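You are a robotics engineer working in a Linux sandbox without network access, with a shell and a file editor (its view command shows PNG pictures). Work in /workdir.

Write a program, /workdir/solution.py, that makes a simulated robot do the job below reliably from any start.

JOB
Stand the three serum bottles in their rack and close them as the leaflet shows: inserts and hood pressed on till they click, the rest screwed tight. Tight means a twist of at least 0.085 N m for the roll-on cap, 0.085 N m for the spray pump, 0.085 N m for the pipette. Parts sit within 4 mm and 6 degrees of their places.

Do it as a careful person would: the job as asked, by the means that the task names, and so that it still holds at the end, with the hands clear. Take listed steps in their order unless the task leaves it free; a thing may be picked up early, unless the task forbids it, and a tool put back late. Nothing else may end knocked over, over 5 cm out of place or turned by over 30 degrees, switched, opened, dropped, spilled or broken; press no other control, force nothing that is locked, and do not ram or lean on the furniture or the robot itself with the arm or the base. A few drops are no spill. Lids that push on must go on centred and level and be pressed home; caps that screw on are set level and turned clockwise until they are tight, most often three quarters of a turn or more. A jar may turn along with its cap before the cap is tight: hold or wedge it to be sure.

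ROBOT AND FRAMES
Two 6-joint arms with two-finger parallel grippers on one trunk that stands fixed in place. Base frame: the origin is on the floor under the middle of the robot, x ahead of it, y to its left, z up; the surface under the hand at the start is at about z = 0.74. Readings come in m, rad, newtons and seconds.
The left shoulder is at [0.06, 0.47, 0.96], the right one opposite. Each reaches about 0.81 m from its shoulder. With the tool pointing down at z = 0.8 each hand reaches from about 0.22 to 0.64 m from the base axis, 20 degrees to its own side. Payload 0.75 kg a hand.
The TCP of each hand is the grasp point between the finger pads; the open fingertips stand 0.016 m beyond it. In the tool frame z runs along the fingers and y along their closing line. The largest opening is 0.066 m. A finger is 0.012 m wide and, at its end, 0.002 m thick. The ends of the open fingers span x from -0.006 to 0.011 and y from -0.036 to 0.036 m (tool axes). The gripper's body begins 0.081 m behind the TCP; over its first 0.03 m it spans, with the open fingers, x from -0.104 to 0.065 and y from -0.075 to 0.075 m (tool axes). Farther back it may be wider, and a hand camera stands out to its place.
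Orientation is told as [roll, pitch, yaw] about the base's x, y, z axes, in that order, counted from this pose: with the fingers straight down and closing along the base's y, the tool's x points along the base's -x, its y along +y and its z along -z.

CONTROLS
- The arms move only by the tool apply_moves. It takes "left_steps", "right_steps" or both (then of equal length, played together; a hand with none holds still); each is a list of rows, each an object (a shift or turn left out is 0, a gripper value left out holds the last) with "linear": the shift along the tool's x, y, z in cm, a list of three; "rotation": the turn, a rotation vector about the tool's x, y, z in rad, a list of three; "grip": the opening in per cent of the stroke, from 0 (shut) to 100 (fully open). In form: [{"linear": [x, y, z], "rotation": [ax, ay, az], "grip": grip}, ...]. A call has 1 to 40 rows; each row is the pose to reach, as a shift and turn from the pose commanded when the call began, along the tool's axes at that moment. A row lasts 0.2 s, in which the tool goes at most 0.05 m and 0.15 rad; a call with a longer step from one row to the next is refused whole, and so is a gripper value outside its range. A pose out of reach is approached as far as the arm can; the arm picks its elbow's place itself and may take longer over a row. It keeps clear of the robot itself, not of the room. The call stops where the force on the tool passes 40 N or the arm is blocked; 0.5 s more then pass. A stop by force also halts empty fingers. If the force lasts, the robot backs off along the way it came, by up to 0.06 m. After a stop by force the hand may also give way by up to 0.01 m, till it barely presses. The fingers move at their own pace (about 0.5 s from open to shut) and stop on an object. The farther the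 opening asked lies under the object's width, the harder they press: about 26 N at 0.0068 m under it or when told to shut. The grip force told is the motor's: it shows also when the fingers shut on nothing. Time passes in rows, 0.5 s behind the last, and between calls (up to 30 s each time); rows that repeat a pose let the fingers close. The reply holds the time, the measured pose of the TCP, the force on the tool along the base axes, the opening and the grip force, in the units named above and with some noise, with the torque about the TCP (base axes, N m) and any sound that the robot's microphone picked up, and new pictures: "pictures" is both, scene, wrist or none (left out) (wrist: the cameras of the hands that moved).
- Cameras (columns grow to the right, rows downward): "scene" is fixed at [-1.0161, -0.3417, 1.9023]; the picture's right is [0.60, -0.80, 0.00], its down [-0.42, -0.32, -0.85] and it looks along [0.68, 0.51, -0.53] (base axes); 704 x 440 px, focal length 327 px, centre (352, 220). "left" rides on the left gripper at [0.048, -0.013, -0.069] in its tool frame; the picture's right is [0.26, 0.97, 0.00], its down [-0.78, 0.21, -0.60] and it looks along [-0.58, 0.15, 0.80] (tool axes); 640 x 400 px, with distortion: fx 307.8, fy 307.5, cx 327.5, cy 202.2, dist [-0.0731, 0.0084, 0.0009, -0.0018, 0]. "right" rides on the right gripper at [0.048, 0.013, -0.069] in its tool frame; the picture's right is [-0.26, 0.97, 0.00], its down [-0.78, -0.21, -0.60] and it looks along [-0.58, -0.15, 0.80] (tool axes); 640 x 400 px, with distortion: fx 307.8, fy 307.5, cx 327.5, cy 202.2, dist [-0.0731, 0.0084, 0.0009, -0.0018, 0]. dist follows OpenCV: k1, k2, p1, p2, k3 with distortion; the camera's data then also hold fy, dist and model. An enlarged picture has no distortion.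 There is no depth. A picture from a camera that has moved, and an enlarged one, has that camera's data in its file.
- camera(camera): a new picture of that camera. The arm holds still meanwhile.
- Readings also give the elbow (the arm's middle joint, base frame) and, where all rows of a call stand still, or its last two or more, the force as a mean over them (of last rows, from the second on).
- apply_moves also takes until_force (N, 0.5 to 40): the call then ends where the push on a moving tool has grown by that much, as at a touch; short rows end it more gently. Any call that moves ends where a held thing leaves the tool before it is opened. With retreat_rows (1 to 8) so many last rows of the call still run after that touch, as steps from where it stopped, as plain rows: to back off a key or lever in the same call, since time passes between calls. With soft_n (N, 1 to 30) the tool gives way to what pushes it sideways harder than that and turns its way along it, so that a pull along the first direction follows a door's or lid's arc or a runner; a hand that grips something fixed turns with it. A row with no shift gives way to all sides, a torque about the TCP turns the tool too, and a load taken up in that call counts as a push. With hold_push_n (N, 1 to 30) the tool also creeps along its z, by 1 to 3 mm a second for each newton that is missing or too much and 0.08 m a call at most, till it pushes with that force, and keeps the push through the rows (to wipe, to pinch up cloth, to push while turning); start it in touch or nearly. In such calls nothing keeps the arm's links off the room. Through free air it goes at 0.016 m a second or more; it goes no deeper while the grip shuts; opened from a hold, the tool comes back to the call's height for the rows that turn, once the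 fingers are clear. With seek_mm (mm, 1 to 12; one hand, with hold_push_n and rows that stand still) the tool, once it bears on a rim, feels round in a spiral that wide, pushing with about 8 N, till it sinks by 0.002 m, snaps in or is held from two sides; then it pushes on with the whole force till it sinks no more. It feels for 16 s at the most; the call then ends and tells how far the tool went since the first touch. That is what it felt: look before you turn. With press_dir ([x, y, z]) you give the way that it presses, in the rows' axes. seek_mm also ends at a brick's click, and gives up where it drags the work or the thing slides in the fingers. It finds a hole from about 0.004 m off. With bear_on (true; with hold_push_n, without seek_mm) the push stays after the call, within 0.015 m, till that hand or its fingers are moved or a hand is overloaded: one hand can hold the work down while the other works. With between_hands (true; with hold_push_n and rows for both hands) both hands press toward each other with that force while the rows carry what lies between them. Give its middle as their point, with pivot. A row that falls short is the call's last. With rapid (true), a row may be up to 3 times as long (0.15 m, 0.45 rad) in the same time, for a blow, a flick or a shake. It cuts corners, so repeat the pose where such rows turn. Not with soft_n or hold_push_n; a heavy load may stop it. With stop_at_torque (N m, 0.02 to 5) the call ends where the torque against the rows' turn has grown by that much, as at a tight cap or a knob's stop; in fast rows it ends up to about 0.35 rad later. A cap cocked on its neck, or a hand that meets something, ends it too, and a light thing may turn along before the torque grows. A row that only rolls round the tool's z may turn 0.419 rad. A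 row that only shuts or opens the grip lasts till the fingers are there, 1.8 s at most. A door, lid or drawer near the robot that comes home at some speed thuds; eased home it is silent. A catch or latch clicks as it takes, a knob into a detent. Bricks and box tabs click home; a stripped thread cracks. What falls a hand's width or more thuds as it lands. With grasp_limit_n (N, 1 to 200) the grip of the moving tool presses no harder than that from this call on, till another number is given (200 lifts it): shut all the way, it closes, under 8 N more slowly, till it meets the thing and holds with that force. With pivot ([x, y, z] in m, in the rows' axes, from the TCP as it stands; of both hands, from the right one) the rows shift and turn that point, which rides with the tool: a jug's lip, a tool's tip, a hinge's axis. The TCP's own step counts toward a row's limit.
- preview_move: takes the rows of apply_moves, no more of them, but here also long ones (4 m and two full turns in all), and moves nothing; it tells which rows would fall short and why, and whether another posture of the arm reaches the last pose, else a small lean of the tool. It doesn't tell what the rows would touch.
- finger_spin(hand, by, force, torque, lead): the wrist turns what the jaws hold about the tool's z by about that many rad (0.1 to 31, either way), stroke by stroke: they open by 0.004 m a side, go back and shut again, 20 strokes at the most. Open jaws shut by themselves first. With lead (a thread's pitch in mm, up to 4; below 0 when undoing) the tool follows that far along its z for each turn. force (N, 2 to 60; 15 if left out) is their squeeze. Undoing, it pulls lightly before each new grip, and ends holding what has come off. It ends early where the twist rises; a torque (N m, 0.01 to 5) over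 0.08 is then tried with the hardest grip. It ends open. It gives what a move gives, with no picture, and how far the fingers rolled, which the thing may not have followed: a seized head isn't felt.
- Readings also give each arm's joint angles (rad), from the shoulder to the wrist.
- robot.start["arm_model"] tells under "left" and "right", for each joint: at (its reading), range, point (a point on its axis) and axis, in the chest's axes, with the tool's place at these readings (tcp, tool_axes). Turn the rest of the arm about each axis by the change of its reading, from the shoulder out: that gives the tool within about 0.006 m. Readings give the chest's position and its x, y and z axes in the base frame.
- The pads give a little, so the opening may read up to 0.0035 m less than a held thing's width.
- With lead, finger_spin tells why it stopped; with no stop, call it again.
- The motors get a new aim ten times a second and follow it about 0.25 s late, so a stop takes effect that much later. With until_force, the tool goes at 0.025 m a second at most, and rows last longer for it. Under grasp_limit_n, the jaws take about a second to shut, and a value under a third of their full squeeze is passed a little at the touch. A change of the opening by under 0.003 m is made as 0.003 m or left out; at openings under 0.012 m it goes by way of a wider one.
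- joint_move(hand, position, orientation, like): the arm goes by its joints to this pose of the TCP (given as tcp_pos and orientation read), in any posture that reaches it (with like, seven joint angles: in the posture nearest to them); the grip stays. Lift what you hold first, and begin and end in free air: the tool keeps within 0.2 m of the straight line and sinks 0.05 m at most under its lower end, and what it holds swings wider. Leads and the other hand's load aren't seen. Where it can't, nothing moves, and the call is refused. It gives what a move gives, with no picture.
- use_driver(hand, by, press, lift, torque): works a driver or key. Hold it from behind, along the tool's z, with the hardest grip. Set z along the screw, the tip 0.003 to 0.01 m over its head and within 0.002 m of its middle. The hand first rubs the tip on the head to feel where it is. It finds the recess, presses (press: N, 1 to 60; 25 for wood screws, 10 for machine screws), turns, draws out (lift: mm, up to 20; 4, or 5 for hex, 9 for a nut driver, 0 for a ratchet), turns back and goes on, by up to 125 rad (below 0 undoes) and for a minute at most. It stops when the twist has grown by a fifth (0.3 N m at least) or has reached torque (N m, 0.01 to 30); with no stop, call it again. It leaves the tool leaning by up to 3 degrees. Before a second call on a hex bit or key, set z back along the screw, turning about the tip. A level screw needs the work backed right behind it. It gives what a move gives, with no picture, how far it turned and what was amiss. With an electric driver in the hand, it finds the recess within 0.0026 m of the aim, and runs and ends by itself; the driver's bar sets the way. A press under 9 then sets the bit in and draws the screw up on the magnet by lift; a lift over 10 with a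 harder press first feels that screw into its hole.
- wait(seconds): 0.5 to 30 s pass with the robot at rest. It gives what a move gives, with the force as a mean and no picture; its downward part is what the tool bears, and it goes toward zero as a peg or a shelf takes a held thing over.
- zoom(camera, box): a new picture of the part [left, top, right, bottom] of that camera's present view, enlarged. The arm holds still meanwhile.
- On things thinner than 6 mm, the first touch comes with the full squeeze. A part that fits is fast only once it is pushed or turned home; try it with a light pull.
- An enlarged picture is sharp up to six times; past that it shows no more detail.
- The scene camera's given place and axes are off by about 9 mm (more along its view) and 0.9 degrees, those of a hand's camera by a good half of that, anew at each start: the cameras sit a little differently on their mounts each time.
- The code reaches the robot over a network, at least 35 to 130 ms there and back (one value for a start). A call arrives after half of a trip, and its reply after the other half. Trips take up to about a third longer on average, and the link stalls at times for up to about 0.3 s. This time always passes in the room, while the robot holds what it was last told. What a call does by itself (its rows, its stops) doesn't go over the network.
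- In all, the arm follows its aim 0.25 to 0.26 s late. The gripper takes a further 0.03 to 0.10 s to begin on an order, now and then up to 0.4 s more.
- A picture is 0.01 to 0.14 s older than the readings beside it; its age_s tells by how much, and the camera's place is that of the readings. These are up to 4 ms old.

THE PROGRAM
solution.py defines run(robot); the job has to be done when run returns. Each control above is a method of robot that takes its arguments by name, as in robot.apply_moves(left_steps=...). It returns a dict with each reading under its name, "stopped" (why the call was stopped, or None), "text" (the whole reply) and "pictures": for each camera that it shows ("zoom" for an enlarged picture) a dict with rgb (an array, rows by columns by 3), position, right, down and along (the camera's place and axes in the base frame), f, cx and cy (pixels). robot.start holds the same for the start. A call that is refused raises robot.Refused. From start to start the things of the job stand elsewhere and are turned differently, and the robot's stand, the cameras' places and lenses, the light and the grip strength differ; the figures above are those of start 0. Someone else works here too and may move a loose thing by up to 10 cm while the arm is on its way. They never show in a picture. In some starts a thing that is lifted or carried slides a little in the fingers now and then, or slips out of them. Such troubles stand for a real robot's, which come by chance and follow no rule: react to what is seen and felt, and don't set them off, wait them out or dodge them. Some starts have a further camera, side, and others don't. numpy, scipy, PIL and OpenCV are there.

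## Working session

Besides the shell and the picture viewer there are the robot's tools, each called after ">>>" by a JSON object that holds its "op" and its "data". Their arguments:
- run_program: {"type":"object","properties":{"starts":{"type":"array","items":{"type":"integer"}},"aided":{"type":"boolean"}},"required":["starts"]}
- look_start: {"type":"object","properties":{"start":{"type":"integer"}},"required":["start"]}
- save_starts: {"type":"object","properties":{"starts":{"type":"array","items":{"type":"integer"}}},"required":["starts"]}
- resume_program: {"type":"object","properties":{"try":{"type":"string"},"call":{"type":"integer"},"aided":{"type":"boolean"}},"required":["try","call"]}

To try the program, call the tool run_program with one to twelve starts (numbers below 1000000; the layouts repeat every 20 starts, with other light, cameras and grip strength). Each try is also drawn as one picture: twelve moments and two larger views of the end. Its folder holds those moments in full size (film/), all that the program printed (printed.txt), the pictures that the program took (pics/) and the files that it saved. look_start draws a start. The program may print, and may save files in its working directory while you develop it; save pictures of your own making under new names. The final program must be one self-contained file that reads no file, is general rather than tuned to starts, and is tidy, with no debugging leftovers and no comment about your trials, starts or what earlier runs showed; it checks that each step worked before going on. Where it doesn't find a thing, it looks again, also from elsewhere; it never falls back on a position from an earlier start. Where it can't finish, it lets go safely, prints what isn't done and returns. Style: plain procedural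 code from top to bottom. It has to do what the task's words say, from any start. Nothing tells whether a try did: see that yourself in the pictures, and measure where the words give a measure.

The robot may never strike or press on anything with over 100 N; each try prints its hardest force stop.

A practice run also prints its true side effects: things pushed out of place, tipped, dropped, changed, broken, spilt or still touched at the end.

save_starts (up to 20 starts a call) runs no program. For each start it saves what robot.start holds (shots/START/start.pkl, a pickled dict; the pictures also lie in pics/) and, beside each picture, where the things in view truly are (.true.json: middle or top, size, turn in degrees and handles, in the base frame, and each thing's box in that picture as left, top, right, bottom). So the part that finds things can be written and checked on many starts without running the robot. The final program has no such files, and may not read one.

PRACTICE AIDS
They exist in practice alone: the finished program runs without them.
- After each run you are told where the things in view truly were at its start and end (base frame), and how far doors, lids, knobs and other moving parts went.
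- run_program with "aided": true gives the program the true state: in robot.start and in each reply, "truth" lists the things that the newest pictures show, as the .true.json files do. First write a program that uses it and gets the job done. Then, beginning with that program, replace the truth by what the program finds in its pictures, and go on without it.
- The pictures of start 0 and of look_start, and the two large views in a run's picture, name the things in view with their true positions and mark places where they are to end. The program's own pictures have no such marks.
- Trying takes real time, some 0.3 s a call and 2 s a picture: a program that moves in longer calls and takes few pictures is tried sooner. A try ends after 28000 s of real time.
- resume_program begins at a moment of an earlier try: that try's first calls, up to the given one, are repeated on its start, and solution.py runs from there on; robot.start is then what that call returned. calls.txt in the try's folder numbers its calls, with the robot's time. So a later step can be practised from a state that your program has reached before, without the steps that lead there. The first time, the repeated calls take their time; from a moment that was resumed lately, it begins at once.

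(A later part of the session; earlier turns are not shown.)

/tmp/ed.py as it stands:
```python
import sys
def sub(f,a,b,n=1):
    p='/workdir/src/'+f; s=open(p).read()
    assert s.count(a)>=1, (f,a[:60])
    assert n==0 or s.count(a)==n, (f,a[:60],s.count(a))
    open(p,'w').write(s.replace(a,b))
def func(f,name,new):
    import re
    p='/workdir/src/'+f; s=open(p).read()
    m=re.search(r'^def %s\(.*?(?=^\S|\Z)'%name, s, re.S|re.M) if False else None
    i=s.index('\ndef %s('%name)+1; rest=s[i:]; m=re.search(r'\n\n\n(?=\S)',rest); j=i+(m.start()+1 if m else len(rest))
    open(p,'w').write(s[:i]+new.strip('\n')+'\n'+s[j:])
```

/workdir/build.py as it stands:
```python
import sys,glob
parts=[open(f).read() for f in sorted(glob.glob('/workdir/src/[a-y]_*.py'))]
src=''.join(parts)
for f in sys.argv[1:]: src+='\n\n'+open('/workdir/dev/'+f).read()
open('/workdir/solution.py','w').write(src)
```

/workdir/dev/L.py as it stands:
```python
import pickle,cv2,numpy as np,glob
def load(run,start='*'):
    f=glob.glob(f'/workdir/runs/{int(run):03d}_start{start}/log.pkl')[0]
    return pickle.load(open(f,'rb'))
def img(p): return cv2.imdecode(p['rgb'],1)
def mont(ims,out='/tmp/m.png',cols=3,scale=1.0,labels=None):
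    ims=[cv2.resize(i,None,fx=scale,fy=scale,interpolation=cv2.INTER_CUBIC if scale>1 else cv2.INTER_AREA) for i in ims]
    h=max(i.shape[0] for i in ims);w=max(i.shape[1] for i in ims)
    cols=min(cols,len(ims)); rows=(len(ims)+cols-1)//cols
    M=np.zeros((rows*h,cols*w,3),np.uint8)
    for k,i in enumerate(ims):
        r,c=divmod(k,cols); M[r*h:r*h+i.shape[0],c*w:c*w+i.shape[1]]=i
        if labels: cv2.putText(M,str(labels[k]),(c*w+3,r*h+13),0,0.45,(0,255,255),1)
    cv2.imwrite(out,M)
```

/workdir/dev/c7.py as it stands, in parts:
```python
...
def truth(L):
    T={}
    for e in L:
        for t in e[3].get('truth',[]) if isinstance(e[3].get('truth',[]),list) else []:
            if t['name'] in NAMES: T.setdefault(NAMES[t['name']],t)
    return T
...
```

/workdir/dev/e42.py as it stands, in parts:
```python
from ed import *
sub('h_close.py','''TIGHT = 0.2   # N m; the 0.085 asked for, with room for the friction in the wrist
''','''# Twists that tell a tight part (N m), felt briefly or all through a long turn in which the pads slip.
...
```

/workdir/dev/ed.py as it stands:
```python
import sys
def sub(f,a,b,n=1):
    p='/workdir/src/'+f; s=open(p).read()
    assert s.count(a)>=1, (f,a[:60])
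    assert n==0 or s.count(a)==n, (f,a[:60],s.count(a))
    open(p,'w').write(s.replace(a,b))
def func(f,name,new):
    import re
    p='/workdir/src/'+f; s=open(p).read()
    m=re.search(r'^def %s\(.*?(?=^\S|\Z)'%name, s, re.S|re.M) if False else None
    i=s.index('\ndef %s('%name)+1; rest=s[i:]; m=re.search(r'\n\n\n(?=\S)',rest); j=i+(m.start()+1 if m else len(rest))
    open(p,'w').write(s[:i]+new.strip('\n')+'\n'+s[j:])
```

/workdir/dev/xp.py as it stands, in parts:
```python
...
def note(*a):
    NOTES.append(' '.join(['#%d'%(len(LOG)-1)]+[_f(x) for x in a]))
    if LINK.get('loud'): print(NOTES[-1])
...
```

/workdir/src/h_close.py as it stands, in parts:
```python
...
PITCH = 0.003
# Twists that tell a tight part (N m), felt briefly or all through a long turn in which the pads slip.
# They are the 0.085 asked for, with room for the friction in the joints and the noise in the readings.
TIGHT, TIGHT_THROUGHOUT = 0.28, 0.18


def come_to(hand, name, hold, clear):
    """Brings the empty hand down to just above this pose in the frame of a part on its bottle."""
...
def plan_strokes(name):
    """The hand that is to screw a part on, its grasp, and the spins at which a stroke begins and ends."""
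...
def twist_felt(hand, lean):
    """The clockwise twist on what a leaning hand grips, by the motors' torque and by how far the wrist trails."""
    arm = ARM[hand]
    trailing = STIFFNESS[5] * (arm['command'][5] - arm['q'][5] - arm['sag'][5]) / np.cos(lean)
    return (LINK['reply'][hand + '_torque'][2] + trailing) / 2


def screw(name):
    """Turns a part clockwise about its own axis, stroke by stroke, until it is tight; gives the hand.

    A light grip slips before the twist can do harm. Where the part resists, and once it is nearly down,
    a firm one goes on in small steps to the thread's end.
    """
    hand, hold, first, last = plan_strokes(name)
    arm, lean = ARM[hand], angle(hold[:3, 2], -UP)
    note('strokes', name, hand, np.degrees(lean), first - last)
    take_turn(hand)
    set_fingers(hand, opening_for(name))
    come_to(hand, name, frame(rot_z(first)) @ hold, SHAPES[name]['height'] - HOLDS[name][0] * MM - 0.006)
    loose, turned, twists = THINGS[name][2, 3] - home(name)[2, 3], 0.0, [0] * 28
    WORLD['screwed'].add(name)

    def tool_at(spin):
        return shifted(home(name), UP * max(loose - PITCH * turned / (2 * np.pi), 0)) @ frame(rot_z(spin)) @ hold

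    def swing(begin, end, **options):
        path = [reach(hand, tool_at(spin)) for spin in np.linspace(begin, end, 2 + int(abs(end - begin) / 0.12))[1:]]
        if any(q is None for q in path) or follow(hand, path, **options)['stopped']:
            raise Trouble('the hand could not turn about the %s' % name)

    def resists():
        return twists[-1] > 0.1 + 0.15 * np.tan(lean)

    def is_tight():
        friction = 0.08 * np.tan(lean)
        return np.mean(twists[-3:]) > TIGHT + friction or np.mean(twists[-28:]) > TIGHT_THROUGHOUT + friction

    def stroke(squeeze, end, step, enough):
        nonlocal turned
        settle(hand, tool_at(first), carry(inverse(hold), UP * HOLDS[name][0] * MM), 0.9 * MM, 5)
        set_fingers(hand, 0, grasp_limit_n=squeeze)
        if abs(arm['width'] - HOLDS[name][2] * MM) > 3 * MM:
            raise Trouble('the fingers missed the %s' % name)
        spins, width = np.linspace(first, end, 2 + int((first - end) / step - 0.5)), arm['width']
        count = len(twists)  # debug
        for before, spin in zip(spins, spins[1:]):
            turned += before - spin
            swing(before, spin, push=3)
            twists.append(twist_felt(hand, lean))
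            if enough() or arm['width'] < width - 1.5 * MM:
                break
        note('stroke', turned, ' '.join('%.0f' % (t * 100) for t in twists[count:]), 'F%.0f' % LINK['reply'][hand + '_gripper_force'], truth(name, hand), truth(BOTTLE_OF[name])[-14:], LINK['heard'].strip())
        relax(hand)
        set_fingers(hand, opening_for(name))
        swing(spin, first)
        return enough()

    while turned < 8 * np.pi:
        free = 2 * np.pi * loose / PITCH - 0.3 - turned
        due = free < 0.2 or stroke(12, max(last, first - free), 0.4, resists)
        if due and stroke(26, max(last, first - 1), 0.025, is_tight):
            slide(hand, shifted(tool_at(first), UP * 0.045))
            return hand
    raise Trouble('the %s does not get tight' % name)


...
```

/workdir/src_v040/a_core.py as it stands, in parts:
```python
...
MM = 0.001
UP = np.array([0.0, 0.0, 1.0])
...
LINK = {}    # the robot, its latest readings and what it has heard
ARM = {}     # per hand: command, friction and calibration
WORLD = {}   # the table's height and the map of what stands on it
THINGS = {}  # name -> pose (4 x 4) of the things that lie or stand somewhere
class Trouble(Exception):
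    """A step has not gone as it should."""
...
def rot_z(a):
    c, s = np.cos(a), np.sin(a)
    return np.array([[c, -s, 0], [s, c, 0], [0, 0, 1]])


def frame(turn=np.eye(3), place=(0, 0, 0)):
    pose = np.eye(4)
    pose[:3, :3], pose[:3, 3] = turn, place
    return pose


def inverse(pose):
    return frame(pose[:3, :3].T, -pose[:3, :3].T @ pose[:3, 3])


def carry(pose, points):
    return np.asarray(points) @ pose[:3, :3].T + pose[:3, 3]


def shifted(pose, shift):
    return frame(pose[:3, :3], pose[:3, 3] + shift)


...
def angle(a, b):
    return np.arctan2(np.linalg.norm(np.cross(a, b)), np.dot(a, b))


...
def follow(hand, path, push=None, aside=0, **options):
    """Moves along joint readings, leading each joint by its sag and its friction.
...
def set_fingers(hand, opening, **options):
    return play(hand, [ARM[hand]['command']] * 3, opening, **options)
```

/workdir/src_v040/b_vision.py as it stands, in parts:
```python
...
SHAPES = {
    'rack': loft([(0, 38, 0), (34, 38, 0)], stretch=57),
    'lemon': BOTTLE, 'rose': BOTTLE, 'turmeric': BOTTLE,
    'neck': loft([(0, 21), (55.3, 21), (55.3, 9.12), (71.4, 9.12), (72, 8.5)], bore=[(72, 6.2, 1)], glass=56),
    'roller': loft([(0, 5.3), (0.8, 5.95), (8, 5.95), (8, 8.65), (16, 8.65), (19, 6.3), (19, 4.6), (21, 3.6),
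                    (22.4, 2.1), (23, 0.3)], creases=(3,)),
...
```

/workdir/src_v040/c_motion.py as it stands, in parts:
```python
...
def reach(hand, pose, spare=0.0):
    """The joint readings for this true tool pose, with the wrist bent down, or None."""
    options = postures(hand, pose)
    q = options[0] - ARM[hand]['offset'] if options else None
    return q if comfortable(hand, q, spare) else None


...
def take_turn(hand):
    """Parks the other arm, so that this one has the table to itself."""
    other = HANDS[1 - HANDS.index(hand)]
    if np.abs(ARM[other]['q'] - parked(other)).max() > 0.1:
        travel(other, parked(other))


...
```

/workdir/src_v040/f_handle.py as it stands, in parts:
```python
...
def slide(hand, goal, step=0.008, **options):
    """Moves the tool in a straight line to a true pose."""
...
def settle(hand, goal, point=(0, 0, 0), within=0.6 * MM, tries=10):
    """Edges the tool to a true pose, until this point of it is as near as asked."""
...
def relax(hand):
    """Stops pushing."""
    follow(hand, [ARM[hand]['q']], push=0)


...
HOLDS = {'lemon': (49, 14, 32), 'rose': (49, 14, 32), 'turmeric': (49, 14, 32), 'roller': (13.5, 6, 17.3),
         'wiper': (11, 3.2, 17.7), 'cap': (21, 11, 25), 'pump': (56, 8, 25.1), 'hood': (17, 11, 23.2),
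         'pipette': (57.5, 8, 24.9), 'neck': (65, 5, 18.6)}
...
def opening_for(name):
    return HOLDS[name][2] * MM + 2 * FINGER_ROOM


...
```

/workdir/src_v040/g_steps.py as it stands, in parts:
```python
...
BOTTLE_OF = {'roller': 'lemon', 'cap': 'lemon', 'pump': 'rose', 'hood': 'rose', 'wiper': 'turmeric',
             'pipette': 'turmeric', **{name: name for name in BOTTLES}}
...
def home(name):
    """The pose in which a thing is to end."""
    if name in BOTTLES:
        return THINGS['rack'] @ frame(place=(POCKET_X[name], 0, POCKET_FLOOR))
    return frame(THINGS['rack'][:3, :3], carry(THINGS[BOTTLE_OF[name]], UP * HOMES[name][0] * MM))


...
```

```bash
cd /workdir/dev; cat > m19.py <<'E'
from S import *
O=pickle.load(open('/tmp/m14.pkl','rb'))
for lean in (0,1):
    print('overcount', lean, np.sort([round(o[6]-np.radians(o[4]),2) for o in O if (o[3]>0)==lean]))
print('start height', collections.Counter((o[2],o[7]) for o in O) if (collections:=__import__('collections')) else 0)
F=[]
for run in (36,37,39):
  for d in sorted(glob.glob('/workdir/runs/%03d_start*'%run)):
    st=int(d.split('start')[1])
    try: L=load(run,st)
    except Exception: continue
    f=[L[i][3]['right_gripper_force'] for i in range(1,len(L)) if L[i][4]['arm']['right']['held']=='cap' and 'right_gripper_force' in L[i][3]]
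    if f: F.append(round(float(np.median(f)),1))
print(sorted(F))
E
python3 m19.py
```

```text
overcount 0 [0.12 0.12 0.12 0.13 0.14 0.14 0.14 0.16 0.16 0.17 0.18 0.19 0.19 0.2  0.2  0.2  0.22 0.22 0.22 0.22 0.22 0.22 0.23 0.23 0.23 0.23 0.23 0.23 0.23 0.24 0.24 0.25 0.25 0.25 0.27 0.31 0.32 0.32 0.33
 0.33 0.34 0.37 0.39 0.39 0.39 0.4  0.42 0.43 0.43 0.43 0.44 0.44 0.45 0.45 0.47 0.49 0.49 0.5  0.52 0.52 0.55 0.63 0.63 0.73 1.05 1.23 1.24 1.33 1.42 1.75 1.85 2.4  2.93]
overcount 1 [0.22 0.23 0.24 0.4  0.4  0.42 0.52 0.67 0.73 0.82 0.83 1.02 1.03 1.12 1.12 1.85 1.93 2.53 2.62 2.72 2.82 2.83 2.83 2.83 3.03 3.23 3.35 4.13 7.33]
start height Counter({('cap', 0.833): 34, ('pump', 0.813): 34, ('pipette', 0.817): 34})
[22.9, 23.1, 25.0, 25.0, 26.0, 26.1, 28.0, 28.0, 29.0, 29.9, 30.0, 31.1, 32.0, 32.0, 32.0, 32.9, 32.9, 32.9, 32.9, 33.0, 33.0, 33.0, 33.0, 33.0, 33.0, 33.0, 33.0, 33.0, 33.0, 33.1, 33.1, 33.2]
```

```bash
cd /workdir/dev; cat > e43.py <<'E'
from ed import *
sub('h_close.py','''# Twists that tell a tight part (N m), felt briefly or all through a long turn in which the pads slip.
# They are the 0.085 asked for, with room for the friction in the joints and the noise in the readings.
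TIGHT, TIGHT_THROUGHOUT = 0.28, 0.18
''','''TIGHT = 0.18   # N m: the 0.085 asked for, with room for the joints' friction and the readings' noise
HARDEST = 0.33   # N m: no part is twisted harder
''')
func('h_close.py','screw','''
def screw(name):
    """Turns a part clockwise about its own axis, stroke by stroke, until it is tight; gives the hand.

    A light grip slips before the twist can do harm. Where the part resists, and once it is nearly down,
    a firm one goes on in small steps. When it feels tight, it is gripped anew for a last firm turn,
    which takes it to the thread's end and has to feel tight from early on.
    """
    hand, hold, first, last = plan_strokes(name)
    arm, lean = ARM[hand], angle(hold[:3, 2], -UP)
    note('strokes', name, hand, np.degrees(lean), first - last)
    take_turn(hand)
    set_fingers(hand, opening_for(name))
    come_to(hand, name, frame(rot_z(first)) @ hold, SHAPES[name]['height'] - HOLDS[name][0] * MM - 0.006)
    loose, turned = THINGS[name][2, 3] - home(name)[2, 3], 0.0
    WORLD['screwed'].add(name)

    def tool_at(spin):
        return shifted(home(name), UP * max(loose - PITCH * turned / (2 * np.pi), 0)) @ frame(rot_z(spin)) @ hold

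    def swing(begin, end, **options):
        path = [reach(hand, tool_at(spin)) for spin in np.linspace(begin, end, 2 + int(abs(end - begin) / 0.12))[1:]]
        if any(q is None for q in path) or follow(hand, path, **options)['stopped']:
            raise Trouble('the hand could not turn about the %s' % name)

    def stroke(length, enough, squeeze=30, step=0.025, readings=3):
        """Grips, turns till the twist is enough, and goes back; gives the twist's running mean at each step."""
        nonlocal turned
        settle(hand, tool_at(first), carry(inverse(hold), UP * HOLDS[name][0] * MM), 0.9 * MM, 5)
        set_fingers(hand, 0, grasp_limit_n=squeeze)
        if abs(arm['width'] - HOLDS[name][2] * MM) > 3 * MM:
            raise Trouble('the fingers missed the %s' % name)
        length, width, twists, felt = min(length, first - last), arm['width'], [], []
        spins = np.linspace(first, first - length, 2 + int(length / step - 0.5))
        for before, spin in zip(spins, spins[1:]):
            turned += before - spin
            swing(before, spin, push=3)
            twists.append(twist_felt(hand, lean))
            felt.append(sum(twists[-readings:]) / readings)
            if felt[-1] > enough or arm['width'] < width - 1.5 * MM:
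                break
        note('stroke', turned, ' '.join('%.0f' % (t * 100) for t in twists), 'F%.0f' % LINK['reply'][hand + '_gripper_force'], truth(name, hand), truth(BOTTLE_OF[name])[-14:], LINK['heard'].strip())
        relax(hand)
        set_fingers(hand, opening_for(name))
        swing(spin, first)
        return felt

    resisting, tight, hardest = np.array([0.1, TIGHT, HARDEST]) + np.array([0.15, 0.08, 0.08]) * np.tan(lean)
    while turned < 10 * np.pi:
        free = 2 * np.pi * loose / PITCH - 0.3 - turned
        due = free < 0.2 or stroke(free, resisting, 12, 0.4, 1)[-1] > resisting
        if due and stroke(0.8, tight)[-1] > tight:
            felt = stroke(0.6, hardest)
            if free < 1 and (felt[-1] > hardest or len(felt) > 18 and max(felt[:12]) > tight):
                slide(hand, shifted(tool_at(first), UP * 0.045))
                return hand
    raise Trouble('the %s does not get tight' % name)
''')
E
python3 e43.py; sed -n '/^def screw/,/does not get tight/p' ../src/h_close.py | tail -12
```

```text
        return felt

    resisting, tight, hardest = np.array([0.1, TIGHT, HARDEST]) + np.array([0.15, 0.08, 0.08]) * np.tan(lean)
    while turned < 10 * np.pi:
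        free = 2 * np.pi * loose / PITCH - 0.3 - turned
        due = free < 0.2 or stroke(free, resisting, 12, 0.4, 1)[-1] > resisting
        if due and stroke(0.8, tight)[-1] > tight:
            felt = stroke(0.6, hardest)
            if free < 1 and (felt[-1] > hardest or len(felt) > 18 and max(felt[:12]) > tight):
                slide(hand, shifted(tool_at(first), UP * 0.045))
                return hand
    raise Trouble('the %s does not get tight' % name)
```

```bash
cd /workdir; wc -l src/*.py; cat src/h_close.py
```

```text
ctx5: run 030: start 3 whole job OK (25 min real, 1004 calls). Bottles catch 18.4 mm above home when >0.6 off centre (invisible step) -> must get below 14 before letting go.
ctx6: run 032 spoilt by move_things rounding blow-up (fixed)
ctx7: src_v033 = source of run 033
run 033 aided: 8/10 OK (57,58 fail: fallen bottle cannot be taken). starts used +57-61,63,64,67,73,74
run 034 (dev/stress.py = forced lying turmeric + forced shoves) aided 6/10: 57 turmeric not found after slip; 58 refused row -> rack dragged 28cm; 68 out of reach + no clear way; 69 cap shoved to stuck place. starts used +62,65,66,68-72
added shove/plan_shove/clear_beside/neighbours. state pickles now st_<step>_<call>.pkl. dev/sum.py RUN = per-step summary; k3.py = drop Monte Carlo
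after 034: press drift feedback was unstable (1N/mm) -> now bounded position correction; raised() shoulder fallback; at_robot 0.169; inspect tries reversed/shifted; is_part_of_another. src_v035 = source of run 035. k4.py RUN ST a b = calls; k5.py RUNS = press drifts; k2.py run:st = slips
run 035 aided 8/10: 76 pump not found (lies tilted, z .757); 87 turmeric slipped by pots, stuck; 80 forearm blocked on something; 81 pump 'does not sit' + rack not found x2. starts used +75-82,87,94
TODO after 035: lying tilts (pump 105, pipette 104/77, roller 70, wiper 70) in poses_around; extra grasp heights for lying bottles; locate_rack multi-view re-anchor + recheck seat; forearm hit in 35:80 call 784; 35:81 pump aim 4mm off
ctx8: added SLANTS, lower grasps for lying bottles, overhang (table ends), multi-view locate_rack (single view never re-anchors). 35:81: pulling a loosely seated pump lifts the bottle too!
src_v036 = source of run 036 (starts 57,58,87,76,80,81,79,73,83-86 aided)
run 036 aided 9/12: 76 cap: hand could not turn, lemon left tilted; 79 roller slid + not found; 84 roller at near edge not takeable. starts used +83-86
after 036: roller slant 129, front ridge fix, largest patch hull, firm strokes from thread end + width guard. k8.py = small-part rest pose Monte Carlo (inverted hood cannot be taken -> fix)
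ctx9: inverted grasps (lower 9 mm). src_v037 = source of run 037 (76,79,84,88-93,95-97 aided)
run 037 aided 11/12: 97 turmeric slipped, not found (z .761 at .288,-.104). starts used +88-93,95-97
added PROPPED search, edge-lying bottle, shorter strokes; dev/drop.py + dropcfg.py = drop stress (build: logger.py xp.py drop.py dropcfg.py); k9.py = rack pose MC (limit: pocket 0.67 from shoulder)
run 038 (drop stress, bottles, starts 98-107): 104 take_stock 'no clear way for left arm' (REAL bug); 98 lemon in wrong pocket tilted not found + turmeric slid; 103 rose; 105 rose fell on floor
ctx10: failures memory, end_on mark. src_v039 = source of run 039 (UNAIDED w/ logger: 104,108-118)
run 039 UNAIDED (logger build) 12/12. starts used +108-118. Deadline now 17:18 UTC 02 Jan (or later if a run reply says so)
clean.py = final stripped build + lint
src_v040/clean_v040.py = CLEAN build, run 040 (119-130)
run 040 CLEAN unaided 12/12 (119-130). solution.py == clean_v040.py
FOUND: thread stop at 720 deg rel; v040 often stops 5-14 deg short (lag noise) -> twist may be <0.085. Must tighten to the stop. m14.py RUNS = total rel rotation (aided)
new screw (twist_felt, is_tight). run 041 = aided over-tightening test (dev/over.py) on 111,114,112,108
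041: no cracks; at 26 N cap slips at c~0.2 (erratic), pump/pipette 0.25-0.33; 26 N does reach the stop; long slipping turns the rack -> criterion = turned angle + sustained twist
   312 src/a_core.py
   430 src/b_vision.py
   272 src/c_motion.py
    97 src/d_calibrate.py
   275 src/e_find.py
   224 src/f_handle.py
   454 src/g_steps.py
   221 src/h_close.py
  2285 total


# ------------------------------------------------------ pressing and screwing

LEANS = np.radians([0, -10, 10, -16, 16, -22, 22, -28, 28, -34, 34, -40, 40, -46, 46, -52, 52])
PRESS_OPENING = {'roller': 0.0, 'wiper': 0.012, 'hood': 0.006}
BALL_RADIUS = 0.005
PITCH = 0.003
TIGHT = 0.18   # N m: the 0.085 asked for, with room for the joints' friction and the readings' noise
HARDEST = 0.33   # N m: no part is twisted harder


def come_to(hand, name, hold, clear):
    """Brings the empty hand down to just above this pose in the frame of a part on its bottle."""
    travel(hand, reach(hand, shifted(THINGS[name] @ hold, UP * (clear + 0.02))))
    for height in (clear + 0.008, 0.004):
        if not refit_stack(look(hand), stack(name)):
            locate_rack(hand)
            raise Trouble('the %s was not where it had been' % name)
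        slide(hand, shifted(THINGS[name] @ hold, UP * height))


def press(name):
    """Presses a part home with the fingertips, harder and harder until it clicks; gives the hand."""
    maps, top, options = maps_without(*stack(name)), UP * SHAPES[name]['height'], []
    for lean in LEANS:
        turn = rot_y(lean) @ TOOL_DOWN
        if name == 'roller':
            hold = frame(turn, top - UP * BALL_RADIUS - turn @ [3.2 * MM, 0, 0.016 + BALL_RADIUS])
        else:
            hold = frame(turn, top - turn @ [(3.2 - 5.4 * np.sign(lean)) * MM, 0, 0.016])
        options += [(*best_stance(hand, name, THINGS[name], hold, maps, 0.025), hand, hold) for hand in HANDS]
    if not ranked(options):
        raise Trouble('the %s cannot be reached to press it' % name)
    _, pose, hand, hold = ranked(options)[0]
    hold = inverse(THINGS[name]) @ pose @ hold
    take_turn(hand)
    set_fingers(hand, PRESS_OPENING[name])
    come_to(hand, name, hold, 0.005)
    settle(hand, shifted(THINGS[name] @ hold, UP * 0.004), FINGERTIP)
    lower(hand, shifted(THINGS[name] @ hold, -UP * 0.005), 1)
    touch, correction = true_tool(hand), np.zeros(3)
    outward = unit((touch[:3, 3] - ARM[hand]['shoulder']) * [1, 1, 0])
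    for push in range(8, 39, 3):
        drift = carry(true_tool(hand), FINGERTIP) - carry(touch, FINGERTIP)
        correction = np.clip(correction - 0.5 * drift * [1, 1, 0], -0.005, 0.005)
        aim = reach(hand, shifted(touch, correction))
        if 'snap' in LINK['heard'] or aim is None or np.linalg.norm(drift) > 0.007:
            break
        if follow(hand, [aim], push=push, aside=0.4 * push * (touch[:3, 2] @ outward) * outward)['stopped']:
            break
    note('pressed', name, hand, np.degrees(angle(hold[:3, 2], -UP)), push, LINK['heard'].strip(), truth(name))
    relax(hand)
    slide(hand, shifted(THINGS[name] @ hold, UP * 0.025))
    return hand


def plan_strokes(name):
    """The hand that is to screw a part on, its grasp, and the spins at which a stroke begins and ends."""
    heights, fingers = obstacles(stack(name)), finger_points(opening_for(name))
    spins = -np.arange(0, 3 * np.pi, 0.1)
    for shortest, lean in sorted(product((11, 8, 6), LEANS), key=lambda kind: abs(kind[1]) - 0.1 * kind[0]):
        turn = rot_y(lean) @ TOOL_DOWN
        hold = frame(turn, UP * (HOLDS[name][0] + 1) * MM - turn @ [3 * MM * (lean != 0), 0, 0.016 - PAD_DEPTH])
        tools = [home(name) @ frame(rot_z(spin)) @ hold for spin in spins]
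        clear = headroom(tools, heights, fingers) > 0
        options = []
        for hand in HANDS:
            costs = np.full(len(spins), np.inf)
            for k in np.flatnonzero(clear):
                q = reach(hand, tools[k], 0.08)
                if q is not None and reach(hand, shifted(tools[k], UP * 0.06), 0.03) is not None:
                    costs[k] = strain(hand, q)
            options += [(costs[k:k + count].max() - 0.1 * count, hand, hold, spins[k], spins[k + count - 1])
                        for count in ((shortest, 16) if lean else (shortest, 16, 22, 34))
                        for k in range(len(spins) - count)]
        if ranked(options):
            return ranked(options)[0][1:]
    raise Trouble('the %s cannot be reached to screw it on' % name)


def twist_felt(hand, lean):
    """The clockwise twist on what a leaning hand grips, by the motors' torque and by how far the wrist trails."""
    arm = ARM[hand]
    trailing = STIFFNESS[5] * (arm['command'][5] - arm['q'][5] - arm['sag'][5]) / np.cos(lean)
    return (LINK['reply'][hand + '_torque'][2] + trailing) / 2


def screw(name):
    """Turns a part clockwise about its own axis, stroke by stroke, until it is tight; gives the hand.

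    A light grip slips before the twist can do harm. Where the part resists, and once it is nearly down,
    a firm one goes on in small steps. When it feels tight, it is gripped anew for a last firm turn,
    which takes it to the thread's end and has to feel tight from early on.
    """
    hand, hold, first, last = plan_strokes(name)
    arm, lean = ARM[hand], angle(hold[:3, 2], -UP)
    note('strokes', name, hand, np.degrees(lean), first - last)
    take_turn(hand)
    set_fingers(hand, opening_for(name))
    come_to(hand, name, frame(rot_z(first)) @ hold, SHAPES[name]['height'] - HOLDS[name][0] * MM - 0.006)
    loose, turned = THINGS[name][2, 3] - home(name)[2, 3], 0.0
    WORLD['screwed'].add(name)

    def tool_at(spin):
        return shifted(home(name), UP * max(loose - PITCH * turned / (2 * np.pi), 0)) @ frame(rot_z(spin)) @ hold

    def swing(begin, end, **options):
        path = [reach(hand, tool_at(spin)) for spin in np.linspace(begin, end, 2 + int(abs(end - begin) / 0.12))[1:]]
        if any(q is None for q in path) or follow(hand, path, **options)['stopped']:
            raise Trouble('the hand could not turn about the %s' % name)

    def stroke(length, enough, squeeze=30, step=0.025, readings=3):
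        """Grips, turns till the twist is enough, and goes back; gives the twist's running mean at each step."""
        nonlocal turned
        settle(hand, tool_at(first), carry(inverse(hold), UP * HOLDS[name][0] * MM), 0.9 * MM, 5)
        set_fingers(hand, 0, grasp_limit_n=squeeze)
        if abs(arm['width'] - HOLDS[name][2] * MM) > 3 * MM:
            raise Trouble('the fingers missed the %s' % name)
        length, width, twists, felt = min(length, first - last), arm['width'], [], []
        spins = np.linspace(first, first - length, 2 + int(length / step - 0.5))
        for before, spin in zip(spins, spins[1:]):
            turned += before - spin
            swing(before, spin, push=3)
            twists.append(twist_felt(hand, lean))
            felt.append(sum(twists[-readings:]) / readings)
            if felt[-1] > enough or arm['width'] < width - 1.5 * MM:
                break
        note('stroke', turned, ' '.join('%.0f' % (t * 100) for t in twists), 'F%.0f' % LINK['reply'][hand + '_gripper_force'], truth(name, hand), truth(BOTTLE_OF[name])[-14:], LINK['heard'].strip())
        relax(hand)
        set_fingers(hand, opening_for(name))
        swing(spin, first)
        return felt

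    resisting, tight, hardest = np.array([0.1, TIGHT, HARDEST]) + np.array([0.15, 0.08, 0.08]) * np.tan(lean)
    while turned < 10 * np.pi:
        free = 2 * np.pi * loose / PITCH - 0.3 - turned
        due = free < 0.2 or stroke(free, resisting, 12, 0.4, 1)[-1] > resisting
        if due and stroke(0.8, tight)[-1] > tight:
            felt = stroke(0.6, hardest)
            if free < 1 and (felt[-1] > hardest or len(felt) > 18 and max(felt[:12]) > tight):
                slide(hand, shifted(tool_at(first), UP * 0.045))
                return hand
    raise Trouble('the %s does not get tight' % name)


# ------------------------------------------------------------------ the job

def do_step(name):
    """Puts one thing in its place, makes it fast, and checks that it is."""
    if rack_shift(THINGS['rack']) > 1.3 * MM:
        locate_rack(nearer_hand(middle_of('rack')))
    if name not in THINGS and name in WORLD['last_seen'] and over_home(name, WORLD['last_seen'][name]):
        THINGS[name] = home(name)   # it may have dropped into its place
        WORLD['placed'].append(name)
    if name in WORLD['placed']:
        hand = nearer_hand(middle_of(name))
        take_turn(hand)
    else:
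        hand = fetch(name)
        set_on(hand)
    check_seat(hand, name)
    if name in PRESS_OPENING:
        if 'snap' not in LINK['heard']:
            press(name)
        if 'snap' not in LINK['heard']:
            raise Trouble('the %s has not clicked' % name)
    elif name not in BOTTLES and check_seat(screw(name), name) > 3 * MM:
        raise Trouble('the %s is tight but not down' % name)
    THINGS[name] = home(name)
    LINK['heard'] = ''


def free_hands():
    """Puts down what is held, and draws the hands back from whatever they were doing."""
    for hand, arm in ARM.items():
        if arm['command'] is None:
            anchor(hand)
        if np.abs(arm['q'] - parked(hand)).max() > 0.1:
            relax(hand)
            tool = true_tool(hand)
            if arm['held']:
                way_out = shifted(tool, UP * lift_for(arm['held'], tool @ arm['grip']))
            else:
                set_fingers(hand, min(arm['width'] + 0.012, STROKE))
                way_out = backed_off(tool, APPROACH)
            if tool[2, 3] < WORLD['table'] + 0.2 and reach(hand, way_out) is not None:
                slide(hand, way_out)
            if arm['held']:
                lay_down(hand)


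def persist(tries, action, *arguments):
    """Tries an action until it works, freeing the hands after each mishap; tells whether it did."""
    for attempt in range(tries):
        try:
            if attempt:
                free_hands()
            action(*arguments)
            return True
        except Exception as trouble:
            print('%s.' % str(trouble).capitalize())
            note('TROUBLE', trouble, '' if isinstance(trouble, Trouble) else 'BUG ' + traceback.format_exc()[-1200:])
    return False


def withdraw():
    free_hands()
    for hand in HANDS:
        take_turn(hand)


def run(robot):
    connect(robot)
    to_do = list(ORDER)
    if persist(3, take_stock):
        persist(3, make_way)
        while to_do and persist(8, do_step, to_do[0]):
            to_do.pop(0)
    persist(3, withdraw)
    print('Not done: ' + ', '.join(to_do) if to_do else 'All three bottles stand closed in the rack.')
```

```bash
cd /workdir; grep -n "def check_seat" -A48 src/g_steps.py; cat dev/m14.py; cat dev/m18.py; cat dev/full.py; cat dev/ed.py
```

```text
420:def check_seat(hand, name):
421-    """Measures from two sides how a thing sits in its place, and gives its height above its home.
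422-
423-    One that is not in, and has not been made fast, counts as loose again.
424-    """
425-    shape, loose = SHAPES[name], HOMES[name][1] * MM
426-    sunk = 0.03 if name in BOTTLES else BOTTLE['height'] - HOMES[name][0] * MM
427-    target = carry(THINGS[name], UP * (shape['height'] - 0.012))
428-    heights, best = [], (THINGS[name], 0)
429-    for q in [None] + most_varied(hand, viewpoints(hand, target, (0.13, 0.2), 0.015, 0.9), 4,
430-                                  lambda q: unit(true_camera(hand, q)[:3, 3] - target)):
431-        if q is not None:
432-            travel(hand, q)
433-        picture = look(hand)
434-        refit_rack(picture)
435-        near = enlarge(picture, target, 0.034)
436-        starts = [shifted(home(name), UP * height) for height in {0, loose, *np.array(ENTRIES[name][-2:]) * MM}]
437-        pose, share = max((fit_pose([(near, camera_of(near))], lambda eye: shape_edges(shape, eye), start,
438-                                    [0.0015, 0.0015, 0.003, 0.03, 0.03, 0.03 * (name in BOTTLES)], shape['middle'],
439-                                    bold=(3,), close=(1.8, 1.2, 0.8, 0.5), screens=others(name)) for start in starts),
440-                          key=lambda found: found[1])
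441-        miss, tilt = middle_of(name, pose) - middle_of(name, home(name)), angle(pose[:3, 2], UP)
442-        match = colour_match(name, pose, picture, sunk) or 0
443-        note('seat', name, share, match, miss * 1000, np.degrees(tilt), truth(name))
444-        if share > 0.65 and match > 0.6:
445-            best = max(best, (pose, share), key=lambda found: found[1])
446-            if np.hypot(*miss[:2]) < 3.3 * MM and -3.5 * MM < miss[2] < loose + 3 * MM and tilt < 0.09:
447-                heights.append(miss[2])
448-        if len(heights) == 2:
449-            THINGS[name] = shifted(home(name), UP * np.clip(np.mean(heights), 0, loose))
450-            return np.mean(heights)
451-    if not locate_rack(hand) and name not in WORLD['screwed'] and 'snap' not in LINK['heard']:
452-        WORLD['placed'].remove(name)
453-        THINGS[name] = best[0]
454-    raise Trouble('the %s does not sit in its place' % name)
from S import *
import sys,re
def tr(L,i,name):
    for t in L[i][3].get('truth') or []:
        if t['name'].startswith(TN[name]) and 'block' not in t['name']: return t
out=[]
for run in map(int,sys.argv[1:]):
  for d in sorted(glob.glob('/workdir/runs/%03d_start*'%run)):
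    st=int(d.split('start')[1])
    try: L=load(run,st)
    except Exception as e: print(d,e); continue
    offline(L)
    N=[l.split() for l in open(d+'/notes.txt') if l.startswith('#')]
    for k,w in enumerate(N):
        if w[1]=='strokes': name,hand,lean,i0=w[2],w[3],float(w[4]),int(w[0][1:])
        if w[1]=='stroke' and k+1<len(N) and N[k+1][1] in('rack','seat'):
            i=int(w[0][1:]); b=BOTTLE_OF[name]
            both=[j for j in range(len(L)) if tr(L,j,name) and tr(L,j,b)]
            f=[j for j in range(i0,i) if 'stroke' in L[j][1]][0]
            j0=[j for j in both if j<f][-1]; j1=[j for j in both if j>i+3][0]
            rel=lambda j:tr(L,j,name)['yaw']-tr(L,j,b)['yaw']
            tot=720+((rel(j0)-rel(j1))+180)%360-180
            while 'swing' not in L[i][1]: i-=1
            T=[L[m][3][hand+'_torque'][2] for m in range(i-2,i+1)]
            last=tr(L,j1,name); out.append((run,st,name,lean,tot,np.mean(T),float(w[2]),tr(L,j0,name)['centre'][2],tr(L,j1,name)['centre'][2]))

pickle.dump(out,open('/tmp/m14.pkl','wb'))
P=[]
for n in('cap','pump','pipette'):
    A=np.array([o[3:] for o in out if o[2]==n]); print(n,np.sort(A[A[:,0]==0,1]).astype(int),'lean',np.sort(A[A[:,0]>0,1]).astype(int))
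    P.append(scat([(np.clip(A[m,1],680,740),A[m,2]) for m in(A[:,0]==0,A[:,0]>0)],w=420,h=320,title=n))
cv2.imwrite('/tmp/a.png',np.hstack(P))
print(last)
import sys,glob,re,numpy as np
for d in sorted(glob.glob('/workdir/runs/%03d_start*'%int(sys.argv[1]))):
    N=[l.split() for l in open(d+'/notes.txt') if l.startswith('#')]
    k=0
    for w in N:
        if w[1]=='strokes': print(d[-3:],w[0],w[2],w[3],'lean',w[4]); k=0
        if w[1]=='stroke':
            f=[i for i,x in enumerate(w) if x.startswith('F')][0]; v=w[3:f]
            if float(w[f][1:])>16:
                k+=1
                if k<=int(sys.argv[2]): print('   ',w[2],' '.join(v),*[re.sub(r'@\[.*,','@',x) for x in w[f:]])
        if w[1]=='TROUBLE' and len(sys.argv)>3: print('   !',' '.join(w[2:10]))
_do_step = do_step
def do_step(name):
    note('STEP', name); save_state('st_' + name + '_%d' % (len(LOG) - 1)); _do_step(name)
run = logged(run)
import sys
def sub(f,a,b,n=1):
    p='/workdir/src/'+f; s=open(p).read()
    assert s.count(a)>=1, (f,a[:60])
    assert n==0 or s.count(a)==n, (f,a[:60],s.count(a))
    open(p,'w').write(s.replace(a,b))
def func(f,name,new):
    import re
    p='/workdir/src/'+f; s=open(p).read()
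    m=re.search(r'^def %s\(.*?(?=^\S|\Z)'%name, s, re.S|re.M) if False else None
    i=s.index('\ndef %s('%name)+1; rest=s[i:]; m=re.search(r'\n\n\n(?=\S)',rest); j=i+(m.start()+1 if m else len(rest))
    open(p,'w').write(s[:i]+new.strip('\n')+'\n'+s[j:])
```

```bash
cd /workdir; cat > /tmp/e.py <<'E'
import sys; sys.path.insert(0,'/workdir/dev')
from ed import *
sub('h_close.py',"""    while turned < 10 * np.pi:
        free = 2 * np.pi * loose / PITCH - 0.3 - turned
        due = free < 0.2 or stroke(free, resisting, 12, 0.4, 1)[-1] > resisting
        if due and stroke(0.8, tight)[-1] > tight:
            felt = stroke(0.6, hardest)
            if free < 1 and (felt[-1] > hardest or len(felt) > 18 and max(felt[:12]) > tight):
""","""    free_run = 2 * np.pi * loose / PITCH - 0.3
    while turned < 10 * np.pi:
        due = turned > free_run - 0.2 or stroke(free_run - turned, resisting, 12, 0.4, 1)[-1] > resisting
        if due and stroke(0.8, tight)[-1] > tight and turned > free_run - 1:
            felt = stroke(0.6, hardest)
            if felt[-1] > hardest or len(felt) > 18 and max(felt[:12]) > tight:
""")
E
python3 /tmp/e.py; python3 build.py logger.py xp.py full.py; python3 -m py_compile solution.py; rm -rf src_v042; cp -r src src_v042
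```

```text
(no output)
```

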